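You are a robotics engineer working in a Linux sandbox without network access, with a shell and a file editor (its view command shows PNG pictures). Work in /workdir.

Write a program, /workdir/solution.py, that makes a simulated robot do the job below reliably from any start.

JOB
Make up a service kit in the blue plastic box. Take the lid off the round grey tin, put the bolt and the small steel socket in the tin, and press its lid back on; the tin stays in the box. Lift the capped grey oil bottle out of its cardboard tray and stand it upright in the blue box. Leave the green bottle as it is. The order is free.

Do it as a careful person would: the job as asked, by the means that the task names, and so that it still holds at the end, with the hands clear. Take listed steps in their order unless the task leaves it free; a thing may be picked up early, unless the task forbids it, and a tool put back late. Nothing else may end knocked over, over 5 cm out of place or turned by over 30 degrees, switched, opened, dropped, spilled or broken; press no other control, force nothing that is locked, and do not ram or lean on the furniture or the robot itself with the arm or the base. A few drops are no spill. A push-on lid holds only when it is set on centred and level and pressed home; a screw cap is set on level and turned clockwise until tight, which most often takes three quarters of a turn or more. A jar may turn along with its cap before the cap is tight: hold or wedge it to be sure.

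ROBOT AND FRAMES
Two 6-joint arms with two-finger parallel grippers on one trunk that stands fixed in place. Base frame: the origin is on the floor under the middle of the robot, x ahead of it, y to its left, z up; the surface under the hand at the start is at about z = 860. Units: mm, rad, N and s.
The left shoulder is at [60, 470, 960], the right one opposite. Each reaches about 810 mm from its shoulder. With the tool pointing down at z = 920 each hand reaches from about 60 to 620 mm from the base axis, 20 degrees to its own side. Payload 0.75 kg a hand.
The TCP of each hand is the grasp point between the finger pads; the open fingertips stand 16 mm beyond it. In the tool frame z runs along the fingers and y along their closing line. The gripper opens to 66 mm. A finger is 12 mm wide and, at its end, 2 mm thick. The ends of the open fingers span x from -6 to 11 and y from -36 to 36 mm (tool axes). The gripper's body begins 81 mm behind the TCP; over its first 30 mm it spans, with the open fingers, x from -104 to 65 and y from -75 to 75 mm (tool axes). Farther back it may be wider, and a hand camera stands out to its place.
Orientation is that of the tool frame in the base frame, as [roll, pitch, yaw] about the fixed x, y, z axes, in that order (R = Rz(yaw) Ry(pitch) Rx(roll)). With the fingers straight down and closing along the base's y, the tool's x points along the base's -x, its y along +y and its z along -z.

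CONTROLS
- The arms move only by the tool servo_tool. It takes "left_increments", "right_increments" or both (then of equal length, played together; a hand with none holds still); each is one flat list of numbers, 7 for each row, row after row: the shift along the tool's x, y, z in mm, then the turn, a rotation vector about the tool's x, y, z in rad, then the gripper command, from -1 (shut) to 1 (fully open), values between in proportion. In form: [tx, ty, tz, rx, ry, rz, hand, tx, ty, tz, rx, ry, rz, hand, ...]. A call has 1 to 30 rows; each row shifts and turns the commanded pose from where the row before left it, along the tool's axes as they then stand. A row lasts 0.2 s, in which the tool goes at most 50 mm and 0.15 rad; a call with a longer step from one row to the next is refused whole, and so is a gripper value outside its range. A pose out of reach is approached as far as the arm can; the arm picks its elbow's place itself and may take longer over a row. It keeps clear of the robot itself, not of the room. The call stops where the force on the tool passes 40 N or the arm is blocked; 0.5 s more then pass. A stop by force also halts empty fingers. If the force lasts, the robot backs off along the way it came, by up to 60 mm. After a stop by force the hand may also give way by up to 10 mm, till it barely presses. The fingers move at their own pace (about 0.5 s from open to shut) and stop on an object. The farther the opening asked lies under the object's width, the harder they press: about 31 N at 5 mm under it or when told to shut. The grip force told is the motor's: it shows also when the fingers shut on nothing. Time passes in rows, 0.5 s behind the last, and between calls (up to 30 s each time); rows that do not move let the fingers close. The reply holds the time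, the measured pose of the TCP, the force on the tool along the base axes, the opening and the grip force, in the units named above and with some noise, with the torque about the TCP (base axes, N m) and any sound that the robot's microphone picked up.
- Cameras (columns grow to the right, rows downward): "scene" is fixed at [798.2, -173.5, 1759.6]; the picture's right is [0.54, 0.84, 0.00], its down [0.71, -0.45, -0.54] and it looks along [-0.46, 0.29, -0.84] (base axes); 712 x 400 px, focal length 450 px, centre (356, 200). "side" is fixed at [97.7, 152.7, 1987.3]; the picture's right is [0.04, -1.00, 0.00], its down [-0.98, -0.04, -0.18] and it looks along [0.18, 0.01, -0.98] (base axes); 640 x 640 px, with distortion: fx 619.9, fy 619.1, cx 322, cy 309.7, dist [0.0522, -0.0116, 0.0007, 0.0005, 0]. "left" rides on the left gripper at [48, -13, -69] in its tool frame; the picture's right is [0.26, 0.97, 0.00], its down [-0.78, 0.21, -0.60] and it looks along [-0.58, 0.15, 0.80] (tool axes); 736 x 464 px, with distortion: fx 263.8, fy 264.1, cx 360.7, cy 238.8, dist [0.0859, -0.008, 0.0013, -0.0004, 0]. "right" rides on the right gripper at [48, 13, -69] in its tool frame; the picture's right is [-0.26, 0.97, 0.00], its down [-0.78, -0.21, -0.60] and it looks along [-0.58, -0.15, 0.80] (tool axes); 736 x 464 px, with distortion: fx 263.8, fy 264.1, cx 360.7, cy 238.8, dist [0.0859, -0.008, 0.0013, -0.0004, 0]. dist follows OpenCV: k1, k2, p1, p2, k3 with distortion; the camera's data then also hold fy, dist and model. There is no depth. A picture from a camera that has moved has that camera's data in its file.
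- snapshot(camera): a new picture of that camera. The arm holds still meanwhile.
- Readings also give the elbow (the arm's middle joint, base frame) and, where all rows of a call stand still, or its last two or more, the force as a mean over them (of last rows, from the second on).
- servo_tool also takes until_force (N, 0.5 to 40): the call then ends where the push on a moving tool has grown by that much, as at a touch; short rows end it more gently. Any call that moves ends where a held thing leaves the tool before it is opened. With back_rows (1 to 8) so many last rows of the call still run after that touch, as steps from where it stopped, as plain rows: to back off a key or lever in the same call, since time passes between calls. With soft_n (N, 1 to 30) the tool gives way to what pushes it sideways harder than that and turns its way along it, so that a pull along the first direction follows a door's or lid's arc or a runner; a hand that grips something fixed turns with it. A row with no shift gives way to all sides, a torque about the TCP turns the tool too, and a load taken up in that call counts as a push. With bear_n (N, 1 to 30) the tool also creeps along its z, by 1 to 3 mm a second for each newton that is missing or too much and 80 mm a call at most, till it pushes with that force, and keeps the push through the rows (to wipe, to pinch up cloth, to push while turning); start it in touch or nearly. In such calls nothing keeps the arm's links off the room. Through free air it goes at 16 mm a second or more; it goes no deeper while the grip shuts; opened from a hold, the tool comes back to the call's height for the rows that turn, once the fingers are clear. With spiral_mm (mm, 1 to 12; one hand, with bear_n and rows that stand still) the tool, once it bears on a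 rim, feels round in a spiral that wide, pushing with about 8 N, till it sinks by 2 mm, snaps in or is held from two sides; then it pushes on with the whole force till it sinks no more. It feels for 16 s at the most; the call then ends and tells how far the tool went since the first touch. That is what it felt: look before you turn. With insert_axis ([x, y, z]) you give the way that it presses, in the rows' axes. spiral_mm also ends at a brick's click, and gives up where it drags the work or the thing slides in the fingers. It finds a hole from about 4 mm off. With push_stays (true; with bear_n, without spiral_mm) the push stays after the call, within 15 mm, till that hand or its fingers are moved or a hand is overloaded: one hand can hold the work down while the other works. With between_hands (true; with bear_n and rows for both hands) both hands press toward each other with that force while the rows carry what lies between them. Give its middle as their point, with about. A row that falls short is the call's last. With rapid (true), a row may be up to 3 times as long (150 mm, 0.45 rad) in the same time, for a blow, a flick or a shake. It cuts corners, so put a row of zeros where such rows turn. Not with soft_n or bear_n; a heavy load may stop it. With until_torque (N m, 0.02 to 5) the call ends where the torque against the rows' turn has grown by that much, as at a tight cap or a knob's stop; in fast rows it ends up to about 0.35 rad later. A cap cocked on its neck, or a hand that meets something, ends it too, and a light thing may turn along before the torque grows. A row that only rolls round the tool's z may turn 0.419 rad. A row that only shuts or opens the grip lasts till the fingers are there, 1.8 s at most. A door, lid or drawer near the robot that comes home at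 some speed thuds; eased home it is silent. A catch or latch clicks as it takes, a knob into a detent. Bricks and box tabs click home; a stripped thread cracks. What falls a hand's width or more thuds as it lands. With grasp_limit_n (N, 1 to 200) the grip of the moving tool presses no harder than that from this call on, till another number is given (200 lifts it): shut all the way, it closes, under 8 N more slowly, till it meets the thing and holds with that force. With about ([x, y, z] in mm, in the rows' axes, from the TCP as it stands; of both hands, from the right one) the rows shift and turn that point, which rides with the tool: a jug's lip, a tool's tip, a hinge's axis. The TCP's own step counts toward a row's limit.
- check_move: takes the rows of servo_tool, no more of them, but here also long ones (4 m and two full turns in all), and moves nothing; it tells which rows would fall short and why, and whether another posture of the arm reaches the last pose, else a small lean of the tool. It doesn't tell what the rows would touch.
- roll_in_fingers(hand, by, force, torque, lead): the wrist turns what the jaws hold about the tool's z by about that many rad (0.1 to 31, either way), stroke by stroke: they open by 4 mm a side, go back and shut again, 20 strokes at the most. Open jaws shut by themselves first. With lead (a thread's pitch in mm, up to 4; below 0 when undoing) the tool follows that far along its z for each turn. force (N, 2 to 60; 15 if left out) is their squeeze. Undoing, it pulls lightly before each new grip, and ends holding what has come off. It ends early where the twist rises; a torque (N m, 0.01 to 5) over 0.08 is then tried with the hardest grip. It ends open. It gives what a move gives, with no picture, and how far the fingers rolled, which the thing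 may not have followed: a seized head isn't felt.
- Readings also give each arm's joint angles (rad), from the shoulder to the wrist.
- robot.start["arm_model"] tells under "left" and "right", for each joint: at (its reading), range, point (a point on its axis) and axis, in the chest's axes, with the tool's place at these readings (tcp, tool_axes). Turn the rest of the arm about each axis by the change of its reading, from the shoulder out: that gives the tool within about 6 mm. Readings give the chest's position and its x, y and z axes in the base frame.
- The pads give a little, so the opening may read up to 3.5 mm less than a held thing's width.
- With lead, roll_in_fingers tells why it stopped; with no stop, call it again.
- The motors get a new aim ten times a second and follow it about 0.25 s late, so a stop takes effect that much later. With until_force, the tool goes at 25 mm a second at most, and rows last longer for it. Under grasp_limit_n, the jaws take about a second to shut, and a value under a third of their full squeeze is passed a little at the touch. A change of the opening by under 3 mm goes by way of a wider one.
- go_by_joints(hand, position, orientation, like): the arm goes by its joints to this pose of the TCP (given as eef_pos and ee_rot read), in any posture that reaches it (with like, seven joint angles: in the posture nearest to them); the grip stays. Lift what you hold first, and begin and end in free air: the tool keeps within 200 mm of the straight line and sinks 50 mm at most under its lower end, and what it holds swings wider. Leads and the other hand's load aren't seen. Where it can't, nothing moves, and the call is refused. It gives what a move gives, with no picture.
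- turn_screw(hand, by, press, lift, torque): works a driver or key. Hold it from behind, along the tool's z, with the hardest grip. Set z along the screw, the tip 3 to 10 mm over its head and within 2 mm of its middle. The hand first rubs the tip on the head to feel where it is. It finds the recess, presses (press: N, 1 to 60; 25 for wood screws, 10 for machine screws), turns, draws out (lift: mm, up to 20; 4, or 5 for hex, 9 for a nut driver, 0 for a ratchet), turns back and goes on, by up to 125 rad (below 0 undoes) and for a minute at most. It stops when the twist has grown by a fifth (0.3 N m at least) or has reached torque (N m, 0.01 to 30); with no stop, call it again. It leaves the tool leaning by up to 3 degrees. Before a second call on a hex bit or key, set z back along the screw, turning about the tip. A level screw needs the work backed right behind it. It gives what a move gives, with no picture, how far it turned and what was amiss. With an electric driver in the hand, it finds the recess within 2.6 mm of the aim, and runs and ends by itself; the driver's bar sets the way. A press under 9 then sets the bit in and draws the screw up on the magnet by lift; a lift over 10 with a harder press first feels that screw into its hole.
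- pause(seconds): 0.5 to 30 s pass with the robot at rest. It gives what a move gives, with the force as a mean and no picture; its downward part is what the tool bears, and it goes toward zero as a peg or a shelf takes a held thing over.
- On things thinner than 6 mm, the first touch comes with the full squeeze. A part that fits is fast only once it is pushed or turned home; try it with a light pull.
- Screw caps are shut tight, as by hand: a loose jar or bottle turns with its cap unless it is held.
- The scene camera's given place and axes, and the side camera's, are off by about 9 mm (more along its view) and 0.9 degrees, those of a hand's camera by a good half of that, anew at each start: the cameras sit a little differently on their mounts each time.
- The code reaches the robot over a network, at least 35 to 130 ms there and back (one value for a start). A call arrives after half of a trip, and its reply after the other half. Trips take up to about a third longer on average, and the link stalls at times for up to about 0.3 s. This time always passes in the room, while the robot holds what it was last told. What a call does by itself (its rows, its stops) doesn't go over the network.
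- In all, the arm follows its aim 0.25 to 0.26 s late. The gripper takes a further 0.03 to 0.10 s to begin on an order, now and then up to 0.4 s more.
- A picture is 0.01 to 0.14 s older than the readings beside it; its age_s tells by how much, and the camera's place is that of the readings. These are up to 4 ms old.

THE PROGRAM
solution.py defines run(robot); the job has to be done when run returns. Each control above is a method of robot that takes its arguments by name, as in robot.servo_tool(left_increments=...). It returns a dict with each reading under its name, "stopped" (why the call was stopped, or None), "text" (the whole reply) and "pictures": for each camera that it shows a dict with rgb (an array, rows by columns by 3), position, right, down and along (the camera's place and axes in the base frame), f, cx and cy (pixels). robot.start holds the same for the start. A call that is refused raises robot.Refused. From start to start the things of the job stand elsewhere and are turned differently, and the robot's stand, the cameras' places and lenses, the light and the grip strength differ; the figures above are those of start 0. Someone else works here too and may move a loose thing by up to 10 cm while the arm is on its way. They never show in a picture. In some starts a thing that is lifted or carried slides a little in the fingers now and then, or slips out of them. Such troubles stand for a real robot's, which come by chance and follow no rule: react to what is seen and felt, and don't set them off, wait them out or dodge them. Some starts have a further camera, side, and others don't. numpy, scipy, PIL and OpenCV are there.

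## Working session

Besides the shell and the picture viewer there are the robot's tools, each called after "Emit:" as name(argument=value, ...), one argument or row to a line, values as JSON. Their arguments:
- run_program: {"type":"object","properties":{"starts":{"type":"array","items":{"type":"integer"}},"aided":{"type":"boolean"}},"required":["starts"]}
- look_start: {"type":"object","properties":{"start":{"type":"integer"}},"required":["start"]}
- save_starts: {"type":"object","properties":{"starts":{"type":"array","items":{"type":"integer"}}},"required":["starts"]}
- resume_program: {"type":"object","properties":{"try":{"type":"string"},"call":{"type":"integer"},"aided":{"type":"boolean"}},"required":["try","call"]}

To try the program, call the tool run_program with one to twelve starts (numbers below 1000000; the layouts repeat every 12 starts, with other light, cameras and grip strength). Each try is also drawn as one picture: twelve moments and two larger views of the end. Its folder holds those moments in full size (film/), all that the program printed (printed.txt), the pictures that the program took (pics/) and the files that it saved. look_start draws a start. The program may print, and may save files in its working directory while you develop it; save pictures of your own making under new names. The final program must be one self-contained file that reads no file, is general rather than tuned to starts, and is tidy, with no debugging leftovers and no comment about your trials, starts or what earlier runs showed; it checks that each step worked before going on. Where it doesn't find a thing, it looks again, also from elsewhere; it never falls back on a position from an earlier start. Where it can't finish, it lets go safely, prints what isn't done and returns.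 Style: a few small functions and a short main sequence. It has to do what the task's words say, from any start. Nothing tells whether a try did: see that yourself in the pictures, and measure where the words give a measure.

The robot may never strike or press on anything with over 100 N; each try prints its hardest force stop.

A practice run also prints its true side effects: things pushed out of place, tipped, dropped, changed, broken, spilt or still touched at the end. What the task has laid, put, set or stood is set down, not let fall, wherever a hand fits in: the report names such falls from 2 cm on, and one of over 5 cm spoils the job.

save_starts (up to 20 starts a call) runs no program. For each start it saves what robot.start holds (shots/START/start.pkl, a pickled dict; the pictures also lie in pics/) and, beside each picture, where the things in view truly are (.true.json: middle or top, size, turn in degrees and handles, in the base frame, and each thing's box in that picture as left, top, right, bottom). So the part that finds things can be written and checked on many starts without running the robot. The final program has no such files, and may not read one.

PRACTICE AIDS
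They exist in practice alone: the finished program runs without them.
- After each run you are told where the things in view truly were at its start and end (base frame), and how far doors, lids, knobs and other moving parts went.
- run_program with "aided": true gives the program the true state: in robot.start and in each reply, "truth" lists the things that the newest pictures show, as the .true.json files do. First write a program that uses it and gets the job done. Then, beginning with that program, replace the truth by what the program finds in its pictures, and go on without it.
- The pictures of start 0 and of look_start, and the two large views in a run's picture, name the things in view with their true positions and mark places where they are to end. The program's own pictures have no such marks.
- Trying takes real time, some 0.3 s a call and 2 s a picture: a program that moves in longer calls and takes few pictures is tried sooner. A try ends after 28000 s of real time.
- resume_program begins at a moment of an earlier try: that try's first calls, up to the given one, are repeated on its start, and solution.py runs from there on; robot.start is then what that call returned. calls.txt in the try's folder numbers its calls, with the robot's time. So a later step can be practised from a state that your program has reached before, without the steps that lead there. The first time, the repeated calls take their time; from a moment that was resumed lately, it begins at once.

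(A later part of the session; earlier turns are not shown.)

```bash
cd /workdir && cat src/40_things.py
```

```text
# ---------------------------------------------------------------- things

def contrast(rgb, more, less):
    """How far one colour channel outshines another, from -1 to 1."""
    more, less = rgb[..., more].astype(np.float32), rgb[..., less].astype(np.float32)
    return (more - less) / (more + less + 20)


def ramp(value, low, high):
    return np.clip((value - low) / (high - low), 0, 1)


def blue(rgb):
    return ramp(contrast(rgb, 2, 0), 0.12, 0.34)


def red(rgb):
    return ramp(contrast(rgb, 0, 1), 0.2, 0.4)


def green(rgb):
    return ramp(np.minimum(contrast(rgb, 1, 0), contrast(rgb, 1, 2)), 0.08, 0.2)


def brown(rgb):
    return ramp(contrast(rgb, 0, 2), 0.1, 0.24) * (1 - red(rgb)) * (1 - green(rgb))


def rings(*sections):
    """A shape as level rings of points, each ring (height, half length, half width, corner radius)."""
    way = np.array([toward(angle) for angle in (np.arange(32) + 0.5) * np.pi / 16])
    return np.array([np.sign(way) * [a - r, b - r, 0] + r * way + z * UP for z, a, b, r in sections])


def lathe(*sections):
    """A round shape from its (height, radius) sections."""
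    return rings(*[(z, r, r, r) for z, r in sections])


def laid(shape, height):
    """A shape laid along x, with its axis at this height."""
    return shape[..., [2, 0, 1]] + height * UP


def facets(shape):
    """The four-sided facets between a shape's rings."""
    ahead = np.roll(shape, 1, 1)
    return np.stack([shape[:-1], ahead[:-1], ahead[1:], shape[1:]], 2).reshape(-1, 4, 3)


def skin(shape):
    """Points a few millimetres apart all over a shape's facets."""
    points = []
    for a, b, c, d in facets(shape):
        shares = [np.linspace(0, 1, 2 + int(length(side) / 6)) for side in (c - d, d - a)]
        u, v = lattice(*shares).reshape(-1, 2).T
        points.append(a + np.outer(u, b - a) + np.outer(v, d - a) + np.outer(u * v, a - b + c - d))
    points = np.vstack(points)
    return points[np.unique(np.round(points / 3), axis=0, return_index=True)[1]]


class Thing:
    """A thing that stands at `place`, turned by `yaw`.

    It is found by its marks: runs of its rings, whose outline is sought `height` above its foot.
    With a `tint` they are patches of that colour; without, they are bare metal.
    """

    def __init__(self, name, shape, marks, height, tint, enough, hold=None, foot=BENCH):
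        self.name, self.shape, self.skin, self.enough, self.hold = name, shape, skin(shape), enough, hold
        self.marks, self.height, self.tint = [shape[run].reshape(-1, 3) for run in marks], height, tint
        self.radius = length(shape[..., :2]).max()
        self.place, self.yaw, self.score = foot * UP, 0.0, 0.0

    def moved(self, place, yaw, score=0.0):
        twin = copy.copy(self)
        twin.place, twin.yaw, twin.score = place, yaw, score
        return twin

    def become(self, found):
        """Take on the place and form of what was found, if that is sure enough; tell whether it is."""
        if found.score >= self.enough:
            vars(self).update(vars(found))
        return found.score >= self.enough

    def covers(self, points, margin=0.0):
        """Whether points lie over the rectangle round the thing."""
        local = (points - self.place) @ turn(self.yaw * UP)
        return (np.abs(local) < self.shape.max((0, 1)) + margin)[..., :2].all(-1)

    def posed(self, points):
        return self.place + points @ turn(self.yaw * UP).T

    def outline(self, eye):
        """Points along the marks' outlines as seen from `eye` (complex, from `place`), their outward
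        normals, and for each the side that it belongs to: four to a mark."""
        points, normals, sides = [], [], []
        for mark in self.marks:
            flat = (cast(self.posed(mark), eye, self.place[2] + self.height) - self.place)[:, :2]
            corners = cv2.convexHull(flat.astype(np.float32))[:, 0] @ [1, 1j]
            corners = np.append(corners, corners[0])
            way = np.r_[0, np.cumsum(np.abs(np.diff(corners)))]
            stops = np.linspace(0, way[-1], int(np.clip(way[-1] / 2.5, 28, 64)), endpoint=False) + 0.3
            here, ahead = np.interp([stops, stops + 0.1], way, corners)
            points.append(here)
            normals.append(-1j * (ahead - here) / np.abs(ahead - here))
            sides.append(4 * len(sides) + np.round((np.angle(normals[-1]) - self.yaw) * 2 / np.pi).astype(int) % 4)
        return np.concatenate(points), np.concatenate(normals), np.concatenate(sides)


def cast(points, eye, z):
    """Where points seem to lie on the level z, as seen from `eye`."""
    rays = points - eye
    return eye + rays * (z - eye[2]) / np.minimum(rays[..., 2:], -20)


def level_cells(middle, reach, step, z):
    counts = (np.broadcast_to(reach, 2) / step).astype(int)
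    return lattice(*[m + step * np.arange(-n, n + 1) for m, n in zip(middle, counts)], [z])[:, :, 0]


def level_picture(view, cells, screens):
    """What a view shows at level cells, and where neither the robot nor the screens hide them."""
    pixels = view.project(cells).astype(np.float32)
    corner, step = cells[0, 0], cells[1, 0, 0] - cells[0, 0, 0]
    hidden = np.zeros(cells.shape[:2], np.uint8)
    for thing in screens:
        walls = thing.posed(facets(thing.shape))
        walls = np.maximum(walls[walls[..., 2].max(1) > corner[2] + 3], [-np.inf, -np.inf, corner[2]])
        for shadow in (cast(walls, view.place, corner[2]) - corner) / step:
            cv2.fillConvexPoly(hidden, shadow[:, 1::-1].astype(np.int32), 1)
    hidden = cv2.dilate(hidden, np.ones((1 + 2 * int(4 / step),) * 2, np.uint8))
    return (cv2.remap(view.rgb, pixels, None, cv2.INTER_LINEAR, borderMode=cv2.BORDER_REPLICATE),
            cv2.remap(view.clear, pixels, None, cv2.INTER_NEAREST) > hidden)


def edge_fields(views, tint, cells, screens):
    """Each view's share of the edges at level cells, as complex numbers that add up to 1 at most.

    They point out of a tint's patch. Without a tint their angle is doubled, so that both ways agree.
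    """
    step = cells[1, 0, 0] - cells[0, 0, 0]
    blur = max(1, 1.2 / step) if tint else max(0.7, 0.6 / step)
    fields, total = [], 0.1
    for view in views:
        rgb, seen = level_picture(view, cells, screens)
        image = tint(rgb) if tint else np.log(rgb.mean(2, np.float32) + 25)
        along_x, along_y = np.gradient(cv2.GaussianBlur(image, (0, 0), blur))
        fall = -(along_x + 1j * along_y) * 2.5 * blur
        weight = (seen * (view.focal[0] / length(cells - view.place)) ** 2).astype(np.float32)
        fields.append(weight * (fall if tint else fall ** 2 / (np.abs(fall) ** 2 + 0.01)))
        total = total + weight
    return [(field / total).astype(np.complex64) for field in fields]


def match(thing, groups, reach, step, turns, screens, count=1):
    """Copies of a thing, shifted and turned to where its outline best meets the edges, each with a `score`.

    `groups` are (eye, views): the outline as seen from each eye is sought in those views.
    """
    outlines = [thing.outline(eye) for eye, _ in groups]
    pad = int(min(max(np.abs(points).max() for points, _, _ in outlines), 300) / step) + 2
    cells = level_cells(thing.place, np.add(reach, pad * step), step, thing.place[2] + thing.height)
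    shares = iter(edge_fields([view for _, views in groups for view in views], thing.tint, cells, screens))
    fields = [sum(next(shares) for _ in views) for _, views in groups]
    weights = np.bincount(np.concatenate([sides for _, _, sides in outlines]))
    rows, columns = np.subtract(cells.shape[:2], 2 * pad)
    scores, angles = np.zeros((2, rows, columns), np.float32)
    for angle in turns:
        met = np.zeros((len(weights), rows, columns), np.float32)
        for field, (points, normals, sides) in zip(fields, outlines):
            ways = (normals * np.exp(1j * angle)).conj() ** (1 if thing.tint else 2) / np.bincount(sides)[sides]
            for point, way, side in zip(points * np.exp(1j * angle) / step, ways, sides):
                i, j = pad + round(point.real), pad + round(point.imag)
                if abs(point) < pad - 1:
                    met[side] += (complex(way) * field[i:i + rows, j:j + columns]).real
        score = np.average(np.sqrt(np.maximum(met, 0)), 0, weights) ** 2
        angles[score > scores] = angle
        scores = np.maximum(scores, score)
    peaks = np.argsort(-scores * (scores == ndimage.maximum_filter(scores, 7)), None)[:count]
    return [thing.moved(cells[pad + i, pad + j] - thing.height * UP, thing.yaw + angles[i, j], scores[i, j])
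            for i, j in zip(*np.unravel_index(peaks, scores.shape))]


def spot(thing, views, middle, reach, screens=(), turning=1.0):
    """A copy of the thing where the views best show it: within reach of `middle`, and that share of all its turns."""
    guess, overhead = thing.moved(at_height(middle, thing.place[2]), thing.yaw), 1e6 * UP
    radius = np.abs(guess.outline(overhead)[0])
    step = max(1.5, radius.min() / 25)
    swing = 1.5 * step / radius.max() * (np.ptp(radius) > 1)
    span = turning * np.pi * len(thing.marks)
    turns = np.arange(0, span, swing) - span / 2 if swing else [0.0]
    groups = [(view.place, [view]) for view in views]
    return max((match(rough, groups, 16, step / 3, np.unique(np.linspace(-swing, swing, 7)), screens)[0]
                for rough in match(guess, [(overhead, views)], reach, step, turns, screens, 4)),
               key=lambda found: found.score)


def refined(thing, views):
    """A copy of a tinted thing, shifted in height too till its mark fits the views."""
    ways = np.array([toward(angle)[:2] for angle in np.arange(40) * np.pi / 20])
    mark = thing.posed(thing.marks[0])

    def outline(view, change):  # a shift, and a growth that takes up what the light does to the outline
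        pixels = view.project(mark + change[:3] + change[3] * (mark - mark.mean(0)))
        return pixels[(pixels @ ways.T).argmax(0)], ways

    looks = [(view, thing.tint(view.rgb)) for view in views]
    change, share = fit_outline(looks, outline, np.zeros(4), [8, 8, 8, 0.1], (14, 7, 4, 2))
    return thing.moved(thing.place + change[:3], thing.yaw, share)


def tint_at(views, tint, points):
    """How much of a tint the views show at each of these points, as a mean over the views."""
    return np.mean([sample(tint(view.rgb), view.project(points), 0) for view in views], 0)


def bare_spots(views, screens):
    """Places on the bench, each with the radius that is bare round it."""
    cells = level_cells((380, 0), (260, 480), 2, BENCH)
    edges = np.abs(sum(edge_fields(views, None, cells, screens)))
    labels, _ = ndimage.label(edges > 0.2, np.ones((3, 3)))
    taken = (labels > 0) & (np.bincount(labels.ravel())[labels] > 90)
    bench = np.zeros(edges.shape, np.uint8)
    holes = (np.vstack([view.nodes for view in views]) - cells[0, 0])[:, 1::-1] / 2
    cv2.fillConvexPoly(bench, cv2.convexHull(holes.astype(np.int32)), 1)
    seen = np.any([level_picture(view, cells, screens)[1] for view in views], 0)
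    bare = ndimage.binary_dilation(bench, iterations=13) & seen & ~taken
    room = 2 * ndimage.distance_transform_edt(np.pad(bare, 1))[1:-1, 1:-1]
    return cells[::3, ::3].reshape(-1, 3), room[::3, ::3].ravel()


def covered_area(tin, view):
    """How much of the smooth floor of the open tin is covered by things, in square mm."""
    cells = level_cells(tin.place, 45, 1, tin.place[2] + 3)
    shade = np.log(sample(cv2.GaussianBlur(view.grey, (0, 0), 0.8), view.project(cells), 0) + 25)
    covered = ndimage.grey_closing(ndimage.morphological_gradient(shade, 3), 7) > 0.25
    for level in (cells, cast(cells, view.place, tin.place[2] + tin.height)):
        covered &= length((level - tin.place)[..., :2]) < 38
    return ndimage.binary_opening(covered, iterations=2).sum()


# Where the fingers take a thing: a point of it, how far the tips go beyond that point,
# the thing's width there, and how the hand may lean and slant.
Hold = collections.namedtuple("Hold", "point depth width leans slants")

BOX = rings((0, 135, 85, 12), (75, 142, 92, 12), (75, 149, 99, 18))
TRAY = rings((0, 229.5, 103, 1), (52, 229.5, 103, 1), (52, 217, 100, 1))
BOTTLE = lathe((0, 60), (147, 60), (170, 46), (192, 17), (204, 19.5), (224, 19.5), (226, 17.5), (226, 1))  # in any turn
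TIN = lathe((0, 43), (70, 43))
LID = lathe((0, 45.5), (16, 45.5), (26, 6), (35, 6), (37, 10.5), (40, 11), (44, 8), (44, 1))
BOLT = laid(lathe((-29, 1), (-29, 9.2), (-22.5, 9.2), (-22.5, 4.8), (29, 4.8)), 7.5)
SOCKET = lathe((0, 9), (28, 9), (28, 1))
ANY_WAY = np.linspace(-0.6, 0.6, 13), np.linspace(-0.2, 0.2, 5)
FLOOR = 4.0  # of the box, over the bench
SEAT = 56.0  # of the lid's edge, over the foot of the tin


def socket_forms():
    """The socket standing, and lying on its side."""
    return [Thing("socket", SOCKET, [slice(0, 2)], 28, None, 0.4, Hold(20 * UP, 6, 18, *ANY_WAY)),
            Thing("socket", laid(SOCKET - 14 * UP, 9), [slice(0, 2)], 9, None, 0.4, Hold(9 * UP, 7, 18, *ANY_WAY))]


def make_things():
    by_cap = Hold(215 * UP, 16, 38, np.linspace(0.8, 1.6, 9), [0])
    by_knob = Hold(39.5 * UP, 9, 21, np.linspace(0, 0.4, 5), [0])
    by_shank = Hold(np.array([-3, 0, 6.5]), 5, 10, *ANY_WAY)
    return [Thing("box", BOX, [slice(0, 3)], 75, blue, 0.08),
            Thing("tray", TRAY, [slice(2, 3)], 52, brown, 0.08),
            Thing("oil bottle", BOTTLE, [slice(4, 7)], 220, red, 0.15, by_cap, BENCH + 3),
            Thing("green bottle", BOTTLE, [slice(4, 7)], 220, red, 0.15, None, BENCH + 3),
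            Thing("tin", TIN, [slice(1, 2)], 70, None, 0.3, None, BENCH + FLOOR),
            Thing("lid", LID, [slice(4, 7)], 40, brown, 0.2, by_knob, BENCH + FLOOR + SEAT),
            Thing("bolt", BOLT, [slice(1, 3), slice(3, 5)], 7.5, None, 0.27, by_shank),
            socket_forms()[0]]
```

```bash
cd /workdir && cat src/50_plan.py
```

```text
# ---------------------------------------------------------------- planning

HEADROOM = BENCH + 90  # the hands travel above this level
# A thing in the hand: its foot and its skin in the tool frame, and the tool's axes when it stood.
Load = collections.namedtuple("Load", "thing foot skin axes")
Grasp = collections.namedtuple("Grasp", "cost arm axes")


class Site:
    """The robot, and what it knows of the things on the bench."""

    def __init__(self, robot):
        self.robot, self.grid, self.views, self.troubles = robot, None, [], 0
        self.arms = [Arm(self, "right"), Arm(self, "left")]
        self.things = make_things()
        self.box, self.tray, self.oil, self.green, self.tin, self.lid, self.bolt, self.socket = self.things
        self.loose = [self.bolt, self.socket]  # the parts that are not yet in the tin
        self.covered = 0  # the area of its floor that the others cover

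    def known(self, but=None):
        held = [arm.load.thing for arm in self.arms if arm.load]
        return [thing for thing in self.things if thing.score and thing is not but and thing not in held]


def hand_balls(opening):
    """Balls (x, y, z, radius) that cover the gripper in its tool frame; the fingertips come first."""
    fingers = [(x * (4 + 0.145 * up), y * (opening / 2 + 1 + 0.215 * up), FINGERTIP - up, 1.2 + 0.215 * up)
               for up in (1.5, 6, 12, 19, 27, 36, 46, 58, 71, 85) for x in (-1, 1) for y in (-1, 1)]
    rails = [(-10, y, -105, 28) for y in range(-50, 51, 25)]
    cameras = [(52, 0, -84, 24), (30, 0, -110, 26), (-80, 0, -118, 36)]
    return np.array(fingers + rails + cameras + [(0, 0, -z, 43) for z in (135, 170, 205)])


def judge(site, arm, opening, load=None, but=None):
    """A function that tells how awkward an arm's posture is; infinite if it touches a thing or is None."""
    points = np.vstack([np.zeros(3)] + [thing.posed(thing.skin) for thing in site.known(but)])
    if load:  # the place that it came from is free
        points = points[length((points - load.thing.place)[:, :2]) > load.thing.radius + 8]
    obstacles = cKDTree(points)
    balls = np.vstack([hand_balls(opening), np.pad(load.skin if load else np.zeros((0, 3)), [(0, 0), (0, 1)])])
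    radii = np.r_[balls[:, 3], np.full(16, 40)]

    def strain(joints):
        if joints is None:
            return np.inf
        place, axes, pivots, _ = arm.chain(joints + arm.errors[:6])
        links = np.linspace(pivots[[1, 2]], pivots[[2, 4]], 8).reshape(-1, 3)
        middles = np.vstack([place + (balls[:, :3] + PAD_MIDDLE) @ axes.T, links]) + arm.errors[6:9]
        gap = (obstacles.query(middles, distance_upper_bound=75)[0] - radii).min()
        if gap < -1:
            return np.inf
        return (2 * max(1 - gap / 25, 0) ** 2 + 0.5 * max(7 - gap, 0) + 25 * max(1 - joints[2], 0) ** 2
                + 2 * max(0.2 - abs(joints[4]), 0) + 0.3 * abs(joints[3]) + 0.1 * abs(joints[5]))

    return strain


def worst(strain, arm, axes, *places):
    """The greatest strain of an arm at these places."""
    cost = 0
    for place in places:
        cost = max(cost, strain(arm.solve(place, axes))) if cost < np.inf else cost
    return cost


def cheapest(choices, what):
    """The choice of least cost among (cost, choice) pairs."""
    cost, choice = min(choices, key=lambda pair: pair[0], default=(np.inf, None))
    if np.isinf(cost):
        raise Trouble(f"there is no {what}")
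    log('   chose', what, round(cost, 2))  # DEV
    return choice


def lowest(arm, axes):
    """How far the hand and its load reach below the pads."""
    points = np.vstack([hand_balls(arm.opening)[:4, :3], arm.load.skin if arm.load else np.zeros(3)])
    return -(points @ axes[2]).min()


def route(site, arm, place, axes):
    """The three legs up, over and down to a pose, clear of all things."""
    strain, pace = judge(site, arm, max(arm.opening, arm.width), arm.load), 25 if arm.load else 42
    near = length((place - arm.pose[0])[:2]) < 40

    def rises(end):
        least = 0 if near else max(HEADROOM + lowest(arm, end[1]) - end[0][2], 0)
        for rise in least + np.array([0, 25, 50, 80, 120, 170]):
            way = arm.line(end, (end[0] + rise * UP, end[1]), pace / 2)
            cost = max(map(strain, way[len(way) // 3:]))
            if cost < np.inf:
                yield rise / 300, way

    routes = []
    for (up_cost, up), (down_cost, down) in itertools.product(rises(arm.pose), rises((place, axes))):
        costs = [strain(joints) for joints in arc(up[-1], down[-1], 50)]
        legs = [up, arc(up[-1], down[-1], pace), down[-2::-1] + [arm.solve(place, axes)]]
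        routes.append((up_cost + down_cost + max(costs) + np.mean(costs), legs))
    return cheapest(routes, f"free way for the {arm.side} hand")


def travel(site, arm, place, axes):
    """Go to a pose. The joints' friction alone can set off a stop, so it is tried once more after one."""
    for last_try in (False, True):
        with contextlib.suppress(() if last_try else Stopped):
            for leg in route(site, arm, place, axes):
                if len(leg) > 1:
                    arm.drive(leg)
            return


def grasp_place(thing, axes):
    """Where the pads go to take a thing with these tool axes, the fingertips just clear of the ground."""
    place = thing.posed(thing.hold.point) + (thing.hold.depth - FINGERTIP) * axes[:, 2]
    tips = place[2] + hand_balls(thing.hold.width)[:4, :3] @ axes[2]
    return place + max(thing.place[2] + 3 - tips.min(), 0) * UP


def as_load(thing, place, axes):
    """A thing as it sits in a hand that has shut on it in this pose."""
    off_centre = (thing.posed(thing.hold.point) - place) @ axes * [0, 1, 0]
    return Load(thing, (thing.place - place) @ axes - off_centre,
                (thing.posed(thing.skin[::5]) - place) @ axes - off_centre, axes)


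def standing_poses(site, arm, load, foot):
    """(cost, pose) pairs in which a hand would stand its load at `foot`."""
    strain = judge(site, arm, load.thing.hold.width + 26, None, load.thing)
    rise = max(HEADROOM - foot[2], 25) * UP
    ahead = load.axes @ [-1, 0, 1]
    for swing in bearing(foot - arm.shoulder) - bearing(ahead) + 0.35 * np.arange(-4, 5):
        axes = turn(swing * UP) @ load.axes
        place = foot - axes @ load.foot
        yield worst(strain, arm, axes, place, place + rise), (place, axes)


def grasps(site, arm, thing, goal=None):
    """The ways in which an arm can take a thing, and stand it at `goal` if there is one."""
    strain = judge(site, arm, thing.hold.width + 26, None, thing)
    lying = np.ptp(thing.shape[..., 0]) > np.ptp(thing.shape[..., 1]) + 5
    headings = thing.yaw + np.array([0, np.pi]) if lying else bearing(thing.place - arm.shoulder) + 0.3 * np.arange(-10, 11)
    rise = max(HEADROOM - thing.place[2], 25) * UP
    for lean, slant in itertools.product(thing.hold.leans, thing.hold.slants):
        options = []
        for heading in headings:
            axes = attitude(heading, lean, slant)
            place = grasp_place(thing, axes)
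            options.append((worst(strain, arm, axes, place, place - 35 * axes[:, 2], place + rise), place, axes))
        cost, place, axes = min(options, key=lambda option: option[0])
        if cost < np.inf and goal is not None:
            cost += min(later for later, _ in standing_poses(site, arm, as_load(thing, place, axes), goal))
        yield Grasp(cost + abs(lean) + 3 * abs(slant), arm, axes)


def best_grasp(site, thing, arms, goal):
    return min((grasp for arm in arms for grasp in grasps(site, arm, thing, goal)), key=lambda grasp: grasp.cost)


def viewpoint(site, arm, target, back, wish=None):
    """A pose from which a hand's camera looks down on a target, with tool axes like `wish`."""
    strain, outward = judge(site, arm, OPEN, arm.load), bearing(target - arm.shoulder)
    wish = attitude(outward) if wish is None else wish
    options = [wish] + [attitude(outward + swing, lean) for swing in (0, -0.7, 0.7) for lean in np.arange(0, 1.25, 0.15)]
    poses = [(target - reach * axes[:, 2] - 0.15 * reach * toward(bearing(axes @ [-1, 0, 1])), axes)
             for axes in options for reach in (back, 1.4 * back)]
    return cheapest([(strain(arm.solve(*pose)) + length(rotvec(pose[1] @ wish.T)) + length(pose[0] - target) / 100, pose)
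                     for pose in poses], "place to look from")
```

```bash
cd /workdir && cat src/60_work.py; cat dev/mk.sh dev/devlog.py dev/ecommon.py dev/lg.sh
```

```text
# ---------------------------------------------------------------- looking

# Poses for looking the bench over with the left hand, as x, y, z, heading and lean; the last is its rest.
ROUND = [(300, 110, 1120, -1.3, 0), (230, 200, 1120, -0.6, -0.1), (280, 330, 1130, 0.1, 0), (220, 420, 1135, -0.9, 0.1)]
WORK_AREA = (400, 0), (200, 450)  # its middle and its reach


def go_to(site, arm, stop):
    x, y, z, heading, lean = stop * np.array([1, *[np.sign(arm.shoulder[1]), 1] * 2])
    if length(arm.pose[0] - [x, y, z]) > 20:
        travel(site, arm, np.array([x, y, z]), attitude(heading, lean))


def rest(site, arm):
    go_to(site, arm, ROUND[-1])


def survey(site):
    """Take pictures of the whole bench with every camera, from other places after each trouble."""
    views, aside = [], np.r_[25 * toward(2.4 * site.troubles), 0.2 * np.sin(site.troubles), 0] * (site.troubles > 0)
    for arm in site.arms:
        for stop in ROUND:
            go_to(site, arm, stop + aside)
            arm.grip(OPEN)
            views.append(arm.look())
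        if not arm.errors.any():
            raise Trouble(f"the {arm.side} camera does not show the holes in the bench")
    for camera in sorted({"scene", "side"} & set(site.robot.start["pictures"])):
        views.append(fixed_view(site.robot.snapshot(camera=camera)["pictures"][camera], site.grid))
    return views


def see(site, thing, views, middle, reach, forms=None):
    """Note where the views show a thing, in one of its forms, within reach of `middle`; tell whether they do."""
    found = max((spot(form, views, middle, reach, site.known(thing)) for form in forms or [thing]), key=score_of)
    log('   see', thing.name, len(views), found.place, np.degrees(found.yaw).round(), round(found.score, 2), 'h', found.height, miss_of(site, found))  # DEV
    return thing.become(found)


def need(site, thing, views, middle, reach):
    if not see(site, thing, views, middle, reach):
        raise Trouble(f"the {thing.name} is not to be seen")


def score_of(thing):
    return thing.score


def ground(site, place):
    """The place on the bench, or on the floor of the box or tray, that lies under this one."""
    return at_height(place, BENCH + FLOOR * (site.box.covers(place) or site.tray.covers(place)))


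def find_bottles(site):
    """Find the red caps, and tell the bottles apart by the colour under them."""
    caps = []
    site.oil.score = site.green.score = 0
    for _ in range(2):
        caps.append(spot(site.oil, site.views, (420, 180), (200, 450), caps))
    for cap in caps:
        greenish = tint_at(site.views, green, cap.posed(lathe((150, 20), (165, 20)))).mean()
        bottle = site.green if greenish > 0.1 else site.oil
        log('   cap', cap.place, cap.score, greenish, refined(cap, site.views).place, refined(cap, site.views).score)  # DEV
        if not bottle.score:
            bottle.become(bottle.moved(ground(site, cap.place), 0, cap.score))


def find_lid(site):
    """Find the lid by its knob, at any height, and the tin under it or else by its rim."""
    lid, tin = site.lid, site.tin
    guesses = [spot(lid.moved(z * UP, 0), site.views, *WORK_AREA) for z in BENCH + np.arange(0, 81, 20)]
    found = max((refined(guess, site.views) for guess in guesses), key=score_of)
    log('   lid', [(g.place, round(g.score, 2)) for g in guesses], found.place, found.score)  # DEV
    lid.score = 0
    if lid.become(found) and site.box.covers(lid.place) and abs(lid.place[2] - SEAT - tin.place[2]) < 3:
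        tin.place, tin.score = at_height(lid.place, tin.place[2]), lid.score
    else:
        need(site, tin, site.views, site.box.place, 110)


def find_part(site, part):
    part.score = 0
    forms = socket_forms() if part is site.socket else [part.moved(BENCH * UP, 0)]
    if see(site, part, site.views, *WORK_AREA, forms):
        part.place = ground(site, part.place)


def find_things(site):
    site.views = survey(site)
    need(site, site.box, site.views, *WORK_AREA)
    need(site, site.tray, site.views, (430, 200), (130, 400))
    find_bottles(site)
    find_lid(site)
    for part in site.loose:
        find_part(site, part)


def look_at(site, arm, target, back, wish=None):
    travel(site, arm, *viewpoint(site, arm, target, back, wish))
    arm.grip(OPEN)
    return arm.look()


def confirm(site, thing, view):
    """Note just where a close view shows a thing, which must be about where it was."""
    if view.place[2] > thing.place[2] + thing.height + 50:
        found = spot(thing, [view], thing.place, 15, site.known(thing), 0.06)
    else:
        found = refined(thing, [view])
    log('   confirm', thing.name, found.place - thing.place, np.degrees(found.yaw - thing.yaw).round(), round(found.score, 2), miss_of(site, found))  # DEV
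    if found.score < 0.7 * thing.enough or length(found.place - thing.place) > 12:
        raise Trouble(f"the {thing.name} is not where it should be")
    thing.place, thing.yaw = found.place, found.yaw


# ---------------------------------------------------------------- handling

def close_in(site, arm, thing, axes):
    """Bring the open fingers up to a thing, looking twice on the way that it is still there."""
    log('PICK', thing.name, arm.side, np.degrees([bearing(axes @ [-1, 0, 1]), np.arccos(-axes[2, 2]), axes[2, 1]]))  # DEV
    confirm(site, thing, look_at(site, arm, thing.posed(thing.hold.point), 110, axes if axes[2, 2] < -0.75 else None))
    arm.opening = min(thing.hold.width + 26, OPEN)
    ready = grasp_place(thing, axes) - 40 * axes[:, 2]
    travel(site, arm, ready, axes)
    arm.settle(ready, axes, 3)
    confirm(site, thing, arm.look())


def pick(site, thing, grasp):
    """Grip a thing and lift it clear. Gives the arm that holds it."""
    cost, arm, axes = grasp
    log('   cost', cost)  # DEV
    if np.isinf(cost):
        raise Trouble(f"there is no way to take the {thing.name}")
    rest(site, site.arms[arm is site.arms[0]])
    close_in(site, arm, thing, axes)
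    place = grasp_place(thing, axes)
    for back, pace in ((6, 12), (0, 4)):
        arm.move(place - back * axes[:, 2], axes, pace)
        arm.settle(place - back * axes[:, 2], axes, 1.5)
    load = as_load(thing, *arm.pose)
    arm.grip(0)
    log('   gripped', arm.width, arm.pose[0] - place)  # DEV
    if not -6 < arm.width - thing.hold.width < 4:
        raise Trouble(f"the fingers missed the {thing.name}")
    arm.load = load
    arm.move(place + 30 * UP, axes, 6)
    log('   lifted', arm.width, arm.pose[0] - place); tr(site, arm)  # DEV
    return arm


def release(arm, back=45):
    """Open the fingers a little, and draw them back."""
    arm.load = None
    arm.grip(min(arm.width + 12, OPEN))
    place, axes = arm.pose
    arm.move(place - back * axes[:, 2], axes, 10)


def put(site, arm, foot, over=15, push=5):
    """Stand the load at `foot`, coming from so many mm over it and pushing so many on."""
    thing = arm.load.thing
    place, axes = cheapest(standing_poses(site, arm, arm.load, foot), f"way to set the {thing.name} down")
    log('PUT', thing.name, foot, place)  # DEV
    travel(site, arm, place + (over + 12) * UP, axes)
    arm.look()
    arm.move(place + over * UP, axes, 6)
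    arm.settle(at_height(place, arm.pose[0][2]), axes)
    tr(site, arm)  # DEV
    arm.move(place - push * UP, axes, 4, free=False)
    log('   down', arm.pose[0] - place, np.degrees(rotvec(arm.pose[1] @ axes.T)), arm.force, arm.width); tr(site, arm)  # DEV
    arm.move(arm.pose[0] - 2 * UP, arm.pose[1], free=False)
    thing.place, thing.yaw = foot, thing.yaw + rotvec(axes @ arm.load.axes.T)[2]
    release(arm)
    tr(site, arm)  # DEV


def let_go(site, arm):
    """Free a hand: put its load back, or failing that lower it till it rests."""
    with contextlib.suppress(Trouble):
        if arm.load:
            put(site, arm, arm.load.thing.place)
    height = np.inf
    while arm.load and arm.pose[0][2] < height - 3:
        height = arm.pose[0][2]
        with contextlib.suppress(Trouble):
            arm.move(arm.pose[0] - 22 * UP, arm.pose[1], 5, free=False)
    if arm.opening == 0:
        release(arm)


def bare_places(site, room, arms):
    """(cost, place) pairs, best first, of places on the bench with so much bare room, for these arms."""
    places, rooms = bare_spots(site.views, site.known())
    reach = np.max([length(places - arm.shoulder) for arm in arms], 0)
    costs = np.maximum(reach, 400) - 4 * np.minimum(rooms, room + 35)
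    fit = (rooms >= room) & (300 < reach) & (reach < 700) & ~site.box.covers(places) & ~site.tray.covers(places)
    return [(costs[i], places[i]) for i in np.argsort(costs) if fit[i]]


def take(site, thing, arms, goal=None):
    """Lift a thing with one of these arms, which can stand it at `goal`; the other may have to pass it on."""
    if not thing.score:
        raise Trouble(f"the {thing.name} is not to be seen")
    grasp = best_grasp(site, thing, arms, goal)
    for _, between in bare_places(site, thing.radius - 2, site.arms)[:1] if grasp.cost > 2.5 else []:
        first = best_grasp(site, thing, site.arms, between)
        second = best_grasp(site, thing.moved(between, thing.yaw), arms, goal)
        log('   relay?', between, grasp.cost, first.cost, second.cost)  # DEV
        if max(first.cost, second.cost) + 1 < grasp.cost:
            put(site, pick(site, thing, first), between)
            grasp = best_grasp(site, thing, arms, goal)
    return pick(site, thing, grasp)


# ---------------------------------------------------------------- the job

def tin_arm(site):
    return min(site.arms, key=lambda arm: length(arm.shoulder - site.tin.place))


def look_into_tin(site):
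    """Note where the open tin is, and tell how much of its floor is covered."""
    view = look_at(site, tin_arm(site), site.tin.place + 70 * UP, 70)
    confirm(site, site.tin, view)
    log('   covered', covered_area(site.tin, view))  # DEV
    return covered_area(site.tin, view)


def open_tin(site):
    """Lay the lid on the bench, unless it lies there already."""
    if site.lid.place[2] > BENCH + 8 or site.box.covers(site.lid.place):
        aside = cheapest(bare_places(site, 55, [tin_arm(site)]), "bare place for the lid")
        put(site, take(site, site.lid, [tin_arm(site)], aside), aside)
    site.covered = look_into_tin(site)


def lower_into_tin(site, arm):
    """Lower the load to just over the floor of the tin, let go of it and come right out."""
    strain, outward = judge(site, arm, arm.width), bearing(site.tin.place - arm.shoulder)
    axes = cheapest([(worst(strain, arm, axes, site.tin.place + 50 * UP - 75 * axes[:, 2]) + 3 * lean, axes)
                     for lean in np.arange(0, 0.5, 0.05) for axes in [attitude(outward, lean)]], "way into the tin")
    over = 50 * UP - 75 * axes[:, 2]
    travel(site, arm, site.tin.place + over, axes)
    confirm(site, site.tin, arm.look())
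    arm.settle(site.tin.place + over, axes, 1.5)
    depth = min(84, 107 - lowest(arm, axes))
    arm.move(site.tin.place + over + depth * axes[:, 2], axes, 8, free=False)
    log('   in tin', np.degrees(np.arccos(-axes[2, 2])), arm.pose[0] - site.tin.place - over - depth * axes[:, 2], arm.width); tr(site, arm)  # DEV
    release(arm, depth)


def fill_tin(site, part):
    """Put a part in the open tin, unless it is in it already."""
    covered = look_into_tin(site)
    if covered < site.covered + 200:
        lower_into_tin(site, take(site, part, [tin_arm(site)]))
        part.score = 0
        covered = look_into_tin(site)
    tr(site, tin_arm(site))  # DEV
    if covered < site.covered + 200:
        raise Trouble(f"the {part.name} is not to be seen in the tin")
    site.covered, part.score = covered, 0
    site.loose.remove(part)


def close_tin(site):
    """Press the lid on, and make sure by ear and eye that it is home."""
    open_tin(site)
    seat = site.tin.place + SEAT * UP
    arm = take(site, site.lid, [tin_arm(site)], seat)
    arm.sounds = ""
    put(site, arm, seat, 22, 18)
    outward = bearing(seat - arm.shoulder)
    views = [look_at(site, arm, seat + 40 * UP, 70, attitude(outward + swing, 0.2)) for swing in (-1, 1)]
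    found = refined(site.lid, views)
    log('   seated', found.place - seat, found.score, arm.sounds); tr(site, arm)  # DEV
    if arm.sounds.rfind("snap") <= arm.sounds.rfind("pop") or found.score < 0.5 or abs(found.place[2] - seat[2]) > 3:
        raise Trouble("the lid is not home")
    site.lid.place, site.tin.place = found.place, at_height(found.place, site.tin.place[2])


def room_in_box(site):
    """The place on the floor of the box that lies farthest from its walls and from the tin."""
    cells = level_cells((0, 0), (130, 80), 2, FLOOR).reshape(-1, 3)
    from_walls = np.min([132, 82] - np.abs(cells[:, :2]), 1)
    from_tin = length((site.box.posed(cells) - site.tin.place)[:, :2]) - 46
    return site.box.posed(cells[(np.minimum(from_walls, from_tin) - 0.2 * np.abs(cells[:, 1])).argmax()])


def move_bottle(site):
    goal = room_in_box(site)
    arm = take(site, site.oil, site.arms, goal)
    put(site, arm, goal, 20, 11)
    confirm(site, site.oil, look_at(site, arm, goal + 216 * UP, 110))
    tr(site, arm)  # DEV


def persist(site, step, *things):
    """Do a step; after trouble let go, look at everything afresh and try again. Tell whether it got done."""
    for _ in range(6):
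        try:
            if not site.views:
                for arm in site.arms:
                    let_go(site, arm)
                find_things(site)
            step(site, *things)
            return True
        except (Trouble, site.robot.Refused) as trouble:
            print(f"Trouble: {trouble}.")
            log('TROUBLE', trouble); tr(site, None)  # DEV
            site.views, site.troubles = [], site.troubles + 1
    return False


def run(robot):
    robot = Recorder(robot)  # DEV
    site = Site(robot)
    for arm in site.arms:
        with contextlib.suppress(Trouble):
            arm.register(robot.start["pictures"][arm.side])
    opened = persist(site, open_tin)
    done = {"the bolt in the tin": opened and persist(site, fill_tin, site.bolt),
            "the socket in the tin": opened and persist(site, fill_tin, site.socket),
            "the lid pressed back on": opened and persist(site, close_tin)}
    site.views = []
    done["the oil bottle standing in the box"] = persist(site, move_bottle)
    for arm in site.arms:
        with contextlib.suppress(Trouble, robot.Refused):
            let_go(site, arm)
            rest(site, arm)
    missing = [step for step in done if not done[step]]
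    print(f"Not done: {', '.join(missing)}." if missing else "The kit is made up.")
    tr(site, None)  # DEV
#!/bin/bash
cd /workdir; cat src/*.py dev/devlog.py dev/ecommon.py dev/$1 > solution.py; python3 -m py_compile solution.py
import pickle, time
np.set_printoptions(precision=1, suppress=True, linewidth=200)
_LOG=[None]
def log(*a):
    if _LOG[0] is None: _LOG[0]=open('dev.txt','w')
    print(*a,file=_LOG[0],flush=True)
def _pack(o):
    o=dict(o); o.pop('text',None)
    if o.get('pictures'): o['pictures']={k:dict(p,rgb=cv2.imencode('.png',np.ascontiguousarray(p['rgb'][...,:3]))[1]) for k,p in o['pictures'].items()}
    return o
class Recorder:
    def __init__(s,robot):
        s.robot=robot; s.start=robot.start; s.Refused=robot.Refused; s.f=open('rec.pkl','wb'); s.tag=''; s.n=0; s.truth={}; s.put('start',{},robot.start)
    def put(s,name,k,o):
        T=o.get('truth')
        if T:
            for t in (T['things'] if isinstance(T,dict) else T):
                if 'centre' in t: s.truth[t['name']+('40' if t['name']=='lid' and max(t['size'])<60 else '')]=t
        pickle.dump((name,k,s.tag,_pack(o)),s.f); s.f.flush(); s.n+=1
    def __getattr__(s,name):
        def call(**k):
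            o=getattr(s.robot,name)(**k); s.put(name,k,o); return o
        return call
TRUE_NAMES={'box':'parts box','tray':'spare cardboard tray','oil bottle':'slideway oil bottle','green bottle':'coolant bottle','tin':'bolt tin','lid':'lid','bolt':'bolt','socket':'socket'}
def frame_off(site):
    T=site.robot.truth
    if 'spare cardboard tray' not in T: return None
    if not hasattr(site,'off'):
        site.off=np.r_[wrapped(site.grid-(np.array(T['spare cardboard tray']['centre'][:2])-[430,340])-[42.2,-9.7],HOLE_PITCH),0]
    return site.off
def miss_of(site,f):
    off=frame_off(site); T=site.robot.truth
    if off is None or TRUE_NAMES[f.name] not in T: return ''
    return 'err %s'%(f.place-off-T[TRUE_NAMES[f.name]]['centre'])[:2]
def tr(site,arm):
    off=frame_off(site)
    if off is None: return
    old=dict(site.robot.truth); site.robot.snapshot(camera=arm.side if arm else 'scene'); T=site.robot.truth; seen=getattr(site,'seen',{}); out=[]
    for n in ('tin','lid','bolt','socket','oil bottle','green bottle','box'):
        t=T.get(TRUE_NAMES[n])
        if t and seen.get(n)!=(t['centre'],t['tilt']):
            out.append('%s %s t%s y%s'%(n,np.array(t['centre'])+off,t['tilt'],t['yaw'])); seen[n]=(t['centre'],t['tilt'])
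    site.seen=seen
    log('      TRUTH hand',arm and arm.pose[0],*out)
#!/bin/bash
grep -v "settle\|chose\|see box\|see tray\|   cap \|   lid \[" /workdir/runs/$1/dev.txt | sed 's/green bottle \[[^]]*\] t[0-9]* y[-0-9.]*//; s/np.float64//g; s/array//g; s/  */ /g' | cut -c1-${2:-230}
```

```bash
cd /workdir && bash dev/mk.sh none.py && cat dev/dry.py && timeout 500 python3 dev/dry.py 12 2>&1 | tail -20
```

```text
exec(open('/workdir/dev/data.py').read())
import time,traceback,types
VERB='-v' in sys.argv
def log(*a):
    if VERB and 'settle' not in str(a[0]) or str(a[0])[:4] in ('PICK','TROU','   r','   c') and 'chose' not in a[0] and 'cov' not in a[0]: print(' ',*[round(x,1) if isinstance(x,float) else x for x in a])
def tr(*a): pass
def miss_of(*a): return ''
NAMES={'box':'parts box','tray':'spare cardboard tray','oil bottle':'slideway oil bottle','green bottle':'coolant bottle','tin':'bolt tin','lid':'lid','bolt':'bolt','socket':'socket'}
class Dry:
    Refused=ZeroDivisionError
    def __init__(s,start):
        s.start=start; s.a={k:Arm(types.SimpleNamespace(robot=s),k) for k in ('left','right')}; s.n=0; s.rows=0; s.cov=0
    def servo_tool(s,**k):
        (key,rows),=k.items(); side=key.split('_')[0]; a=s.a[side]; p,A=a.read; rows=np.reshape(rows,(-1,7)); s.n+=1; s.rows+=len(rows)
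        assert length(rows[:,:3]).max()<50 and length(rows[:,3:6]).max()<0.15,(length(rows[:,:3]).max(),length(rows[:,3:6]).max())
        for r in rows: p=p+A@r[:3]; A=A@turn(r[3:6])
        a.read=p,A; q=a.plain_joints(p,A); q=a.plain_joints(2*p-a.chain(q)[0],A)
        w=max(33*(rows[-1,6]+1),s.width)
        return {side+'_eef_pos':p,side+'_ee_rot':Rotation.from_matrix(A).as_euler('xyz'),side+'_wrist_force':np.zeros(3),side+'_width':w,side+'_joint angles':np.insert(q,2,0),'stopped':None,'heard':'snap' if 0 else None}
Recorder=lambda r:r; PLAY=PLAY*0.02
Arm.register=lambda *a:None
Arm.look=lambda *a:None
def confirm(site,thing,view):
    if thing.hold: site.robot.width=thing.hold.width-1
def refined(t,v):
    for a in SITE.arms: a.sounds='snap'
    return t.moved(t.place,t.yaw,1)
def spot(t,*a): return t
_lower=lower_into_tin
def lower_into_tin(site,arm): _lower(site,arm); site.robot.cov+=800
def covered_area(*a): return R.cov
def find_things(site):
    global SITE; SITE=site
    if site.troubles: raise KeyError
    for arm in site.arms:
        for stop in ROUND: go_to(site,arm,stop)
    site.views=[v for k,v in V.items() if k[1:] in('s1','s2','s3','park') or k=='scene']
    if site.box.score:
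        site.views=[v for k,v in V.items() if k[1:] in('s1','s2','s3','park') or k=='scene']; return
    for t in site.things:
        tt=T[NAMES[t.name]]; t.place=at_height(tt['centre'],t.place[2]); t.yaw=np.radians(tt['yaw']+90*(t.name=='tray')); t.score=1
    HOOK(site)
HOOK=lambda site:None
if __name__=='__main__':
  for r,V,T,g in dataset([a for a in sys.argv[1:] if a[0]!='-']):
    print('==',r,int(r)%12); t=time.time()
    S=pickle.load(open(f'/workdir/shots/{int(r)%12}/start.pkl','rb')); R=Dry(S); R.width=0
    try: run(R)
    except KeyError: pass
    except Exception: traceback.print_exc()
    print('  ',R.n,'calls',R.rows,'rows %.0fs'%(time.time()-t))
== 12 0
     cost 0.1
  PICK lid right [41.1  5.7  0. ]
     cost 0.2
  PICK bolt right [-31.   0.   0.]
     cost 0.6
  PICK socket right [71.8 34.4  0. ]
     cost 0.1
  PICK lid right [21.7  5.7  0. ]
     cost 1.0
  PICK oil bottle left [-32.1  57.3   0. ]
The kit is made up.
   122 calls 1698 rows 15s
```

Emit:
run_program(
  starts=[7,19,1],
  aided=true,
)

```text
start 7: the program ran to its end; ended at 591 s after 267 calls; force stops 0; side effects: none; picture: runs/016_start7/film.png
truly, at the start (base frame, mm): bolt tin middle [459.0, -44.0, 899.0], turned 101.0 degrees; bolt middle [279.0, 56.0, 869.0], turned 101.0 degrees; socket middle [275.0, 145.0, 874.0], turned -90.0 degrees; slideway oil bottle middle [463.0, 242.0, 974.0], turned -44.0 degrees; box top [470.0, -103.0, 864.0], turned 101.0 degrees; coolant bottle middle [505.0, 410.0, 974.0], turned 163.0 degrees; lid middle [463.0, 242.0, 1078.0], turned -44.0 degrees; lid middle [459.0, -44.0, 942.0], turned 101.0 degrees; parts box middle [470.0, -103.0, 897.0], turned 101.0 degrees; lid middle [505.0, 410.0, 1078.0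], turned 163.0 degrees; spare cardboard tray middle [480.0, 390.0, 886.0], turned 0.0 degrees
truly, at the end (base frame, mm): bolt tin middle [463.0, -45.0, 899.0], turned 100.0 degrees; slideway oil bottle middle [484.0, -163.0, 975.0], turned -100.0 degrees; box top [470.0, -103.0, 864.0], turned 101.0 degrees; coolant bottle middle [505.0, 410.0, 974.0], turned 163.0 degrees; lid middle [505.0, 410.0, 1078.0], turned 163.0 degrees; tarnished aluminium block middle [380.0, -450.0, 870.0], turned -90.0 degrees; lid middle [484.0, -163.0, 1079.0], turned -100.0 degrees; spare cardboard tray middle [480.0, 390.0, 886.0], turned 0.0 degrees; aluminium block middle [500.0, -450.0, 870.0], turned -90.0 degrees
truly, parts that move: degreaser bottle trigger turns from 0 (shut) to 20 (open) degrees: -0 at the start, -0 to -0 on the way, -0 at the end; bench scale tare button slides from 0 (shut) to 2 (open) mm: -0 at the start, -0 to -0 on the way, -0 at the end
The kit is made up.

start 19: the program ran to its end; ended at 808 s after 365 calls; force stops 0; side effects: none; picture: runs/016_start19/film.png
truly, at the start (base frame, mm): bolt tin middle [459.0, -44.0, 899.0], turned 101.0 degrees; bolt middle [279.0, 56.0, 869.0], turned 101.0 degrees; socket middle [275.0, 145.0, 874.0], turned -90.0 degrees; slideway oil bottle middle [463.0, 242.0, 974.0], turned -44.0 degrees; box top [470.0, -103.0, 864.0], turned 101.0 degrees; coolant bottle middle [505.0, 410.0, 974.0], turned 163.0 degrees; lid middle [463.0, 242.0, 1078.0], turned -44.0 degrees; lid middle [459.0, -44.0, 942.0], turned 101.0 degrees; parts box middle [470.0, -103.0, 897.0], turned 101.0 degrees; lid middle [505.0, 410.0, 1078.0], turned 163.0 degrees; spare cardboard tray middle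 [480.0, 390.0, 886.0], turned 0.0 degrees
truly, at the end (base frame, mm): bolt tin middle [461.0, -43.0, 899.0], turned 100.0 degrees; slideway oil bottle middle [474.0, -154.0, 975.0], turned -93.0 degrees; box top [470.0, -103.0, 864.0], turned 101.0 degrees; coolant bottle middle [505.0, 410.0, 974.0], turned 163.0 degrees; lid middle [505.0, 410.0, 1078.0], turned 163.0 degrees; tarnished aluminium block middle [380.0, -450.0, 870.0], turned -90.0 degrees; lid middle [474.0, -154.0, 1079.0], turned -93.0 degrees; spare cardboard tray middle [480.0, 390.0, 886.0], turned 0.0 degrees; aluminium block middle [500.0, -450.0, 870.0], turned -90.0 degrees
truly, parts that move: degreaser bottle trigger turns from 0 (shut) to 20 (open) degrees: -0 at the start, -0 to -0 on the way, -0 at the end; bench scale tare button slides from 0 (shut) to 2 (open) mm: -0 at the start, -0 to -0 on the way, -0 at the end
Trouble: the right hand did not get to where it was sent.
The kit is made up.

start 1: the program ran to its end; ended at 768 s after 320 calls; force stops 1, the hardest at 40 N; side effects: none; picture: runs/016_start1/film.png
truly, at the start (base frame, mm): bolt tin middle [450.0, -130.0, 899.0], turned -90.0 degrees; bolt middle [238.0, 106.0, 869.0], turned -40.0 degrees; socket middle [284.0, 189.0, 874.0], turned 162.0 degrees; slideway oil bottle middle [469.0, 192.0, 974.0], turned 109.0 degrees; box top [450.0, -70.0, 864.0], turned -90.0 degrees; coolant bottle middle [473.0, 486.0, 974.0], turned -110.0 degrees; lid middle [469.0, 192.0, 1078.0], turned 109.0 degrees; lid middle [450.0, -130.0, 942.0], turned -90.0 degrees; parts box middle [450.0, -70.0, 897.0], turned -90.0 degrees; spare cardboard tray middle [430.0, 340.0, 886.0], turned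 0.0 degrees; lid middle [473.0, 486.0, 1078.0], turned -110.0 degrees; inspection card middle [595.0, -190.0, 860.0], turned -86.0 degrees
truly, at the end (base frame, mm): bolt tin middle [454.0, -128.0, 899.0], turned -93.0 degrees; slideway oil bottle middle [447.0, -11.0, 975.0], turned 94.0 degrees; box top [450.0, -70.0, 864.0], turned -90.0 degrees; coolant bottle middle [473.0, 486.0, 974.0], turned -110.0 degrees; lid middle [473.0, 486.0, 1078.0], turned -110.0 degrees; tarnished aluminium block middle [330.0, -500.0, 870.0], turned -90.0 degrees; spare cardboard tray middle [430.0, 340.0, 886.0], turned 0.0 degrees; aluminium block middle [450.0, -500.0, 870.0], turned -90.0 degrees; lid middle [454.0, -128.0, 942.0], turned -91.0 degrees
truly, parts that move: degreaser bottle trigger turns from 0 (shut) to 20 (open) degrees: -0 at the start, -0 to -0 on the way, -0 at the end; bench scale tare button slides from 0 (shut) to 2 (open) mm: -0 at the start, -0 to -0 on the way, -0 at the end
Trouble: the right arm stopped in row 1 (right hand): the force on the tool passed its limit at 40 N (the readings are from after the stop); the commanded pose is now the measured one.
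The kit is made up.
```

```bash
cd /workdir && bash dev/lg.sh 016_start7 200 | tail -60; ls runs/016_start7
```

```text
 confirm tin [0. 0. 0.] 0.0 0.84 err [0.2 1.2]
 covered 539
 cost 0.8521142602955893
PICK socket right [70.4 34.4 0. ]
 confirm socket [0.5 0.5 0. ] 0.0 0.79 err [0.5 0.4]
 confirm socket [0. 0. 0.] 0.0 0.8 err [0.5 0.4]
 gripped 17.9 [ 0.2 1. -0.7]
 lifted 17.9 [-0.6 0.2 17. ]
 TRUTH hand [277. 139.8 905.3] socket [279. 143.6 892. ] t1 y-90.0
 confirm tin [-0.6 0.6 0. ] 0.0 0.55 err [-0.4 1.7]
 in tin 14.323944878270593 [-0.5 -1.5 0.5] 17.4
 TRUTH hand [461.6 -43.6 911.8] socket [461. -44.4 897. ] t20 y-120.0
 confirm tin [-3.4 -3.4 0. ] 0.0 0.81 err [-0.8 0.3]
 covered 1229
 TRUTH hand [ 442.4 -66.7 1001.5] tin [459. -46.4 899. ] t0 y101.0 bolt [453. -31.4 874. ] t119 y29.0 socket [455. -53.4 882. ] t0 y-123.0
 confirm tin [0. 0. 0.] 0.0 0.8 err [-0.8 0.3]
 covered 1209
 cost 0.4523035297197867
PICK lid right [24.5 22.9 0. ]
 confirm lid [-1. 1. 0.] 0.0 0.78 err [0. 0.4]
 confirm lid [0. 0. 0.] 0.0 0.8 err [0. 0.4]
 gripped 19.4 [-0.7 -1.2 -1.1]
 lifted 19.4 [-1.5 -1.6 29.5]
 TRUTH hand [ 349. -337.8 935.5] lid [ 352. -336.4 913. ] t0 y79.0
PUT lid [458.2 -46.1 920. ] [456.2 -48.1 964.9]
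 TRUTH hand [454.3 -48.1 984.2] lid [457. -45.4 961. ] t0 y102.0
 down [4. 3. 3.9] [ 2.3 -1.6 -0.3] [ 9.7 10.1 21.5] 19.4
 TRUTH hand [460.3 -45.2 968.8] tin [467. -46.4 899. ] t0 y101.0 lid [465. -43.4 946. ] t8 y100.0 bolt [461. -30.4 874. ] t120 y29.0 socket [463. -52.4 882. ] t0 y-124.0
 heard snap None 329.3
 TRUTH hand [ 446.7 -59. 1001.4] tin [467. -45.4 899. ] t0 y100.0 lid [467. -45.4 943. ] t0 y102.0 bolt [461. -29.4 874. ] t119 y29.0
 seated [8.2 0.9 1.4] 0.875 snap
 TRUTH hand [ 456. -87.9 1020.5]
 relay? [336. 90. 860.] 5.280893836168261 0.8363893661705042 1.0512851439081068
 cost 0.8363893661705042
PICK oil bottle left [-29.3 45.8 0. ]
 confirm oil bottle [0.5 0. 0. ] 0.0 0.78 err [0. 0.4]
 confirm oil bottle [0.4 0.1 0.2] 0.0 0.98 err [0.5 0.5]
 gripped 37.9 [ 0.6 -0.5 0.5]
 lifted 37.9 [ 0.3 0.4 21.4]
 TRUTH hand [ 467.8 242.5 1100.6] oil bottle [465. 242.6 995. ] t1 y-44.0
PUT oil bottle [336. 90. 860.] [ 335.9 90.2 1075.1]
 TRUTH hand [ 336.2 90.1 1080.5] oil bottle [334. 92.6 976. ] t1 y-70.0
 down [ 1.1 -2.6 2.1] [-0.7 -0.5 -0.1] [ 0.6 -1.3 9.1] 37.8
 TRUTH hand [ 337. 87.6 1077.1] oil bottle [334. 90.6 972. ] t1 y-70.0
 TRUTH hand [ 316.7 111.3 1111.9] oil bottle [333. 91.6 971. ] t0 y-70.0
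 cost 1.0512851439081068
PICK oil bottle right [63.8 57.3 0. ]
 confirm oil bottle [-2. 3.5 0. ] 0.0 0.62 err [1. 1.9]
 confirm oil bottle [0. 0.4 0.2] 0.0 0.8 err [1.1 2.2]
 gripped 36.6 [-0.9 1. 1.2]
 lifted 36.6 [-2.2 0.9 21.2]
 TRUTH hand [ 331.8 94.8 1096.4] oil bottle [330. 90.6 992. ] t1 y-70.0
PUT oil bottle [ 485.5 -162. 864. ] [ 485.2 -162.2 1079.5]
 TRUTH hand [ 485. -161.6 1101.1] oil bottle [ 483. -166.4 996. ] t1 y-100.0
 down [3.4 1.6 1.7] [ 1.3 -1.3 -0.1] [4.8 4.4 9.4] 36.2
 TRUTH hand [ 488.6 -160.7 1081.2] oil bottle [ 487. -164.4 976. ] t1 y-100.0
 TRUTH hand [ 458.1 -179.9 1114.6] oil bottle [ 488. -163.4 975. ] t0 y-100.0
 confirm oil bottle [3.5 0. 0. ] 0.0 0.64 err [1. 1.3]
 TRUTH hand [ 435.3 -203.3 1185.6]
 TRUTH hand None
calls.txt
dev.txt
film
film.png
pics
printed.txt
rec.pkl
solution.py
```

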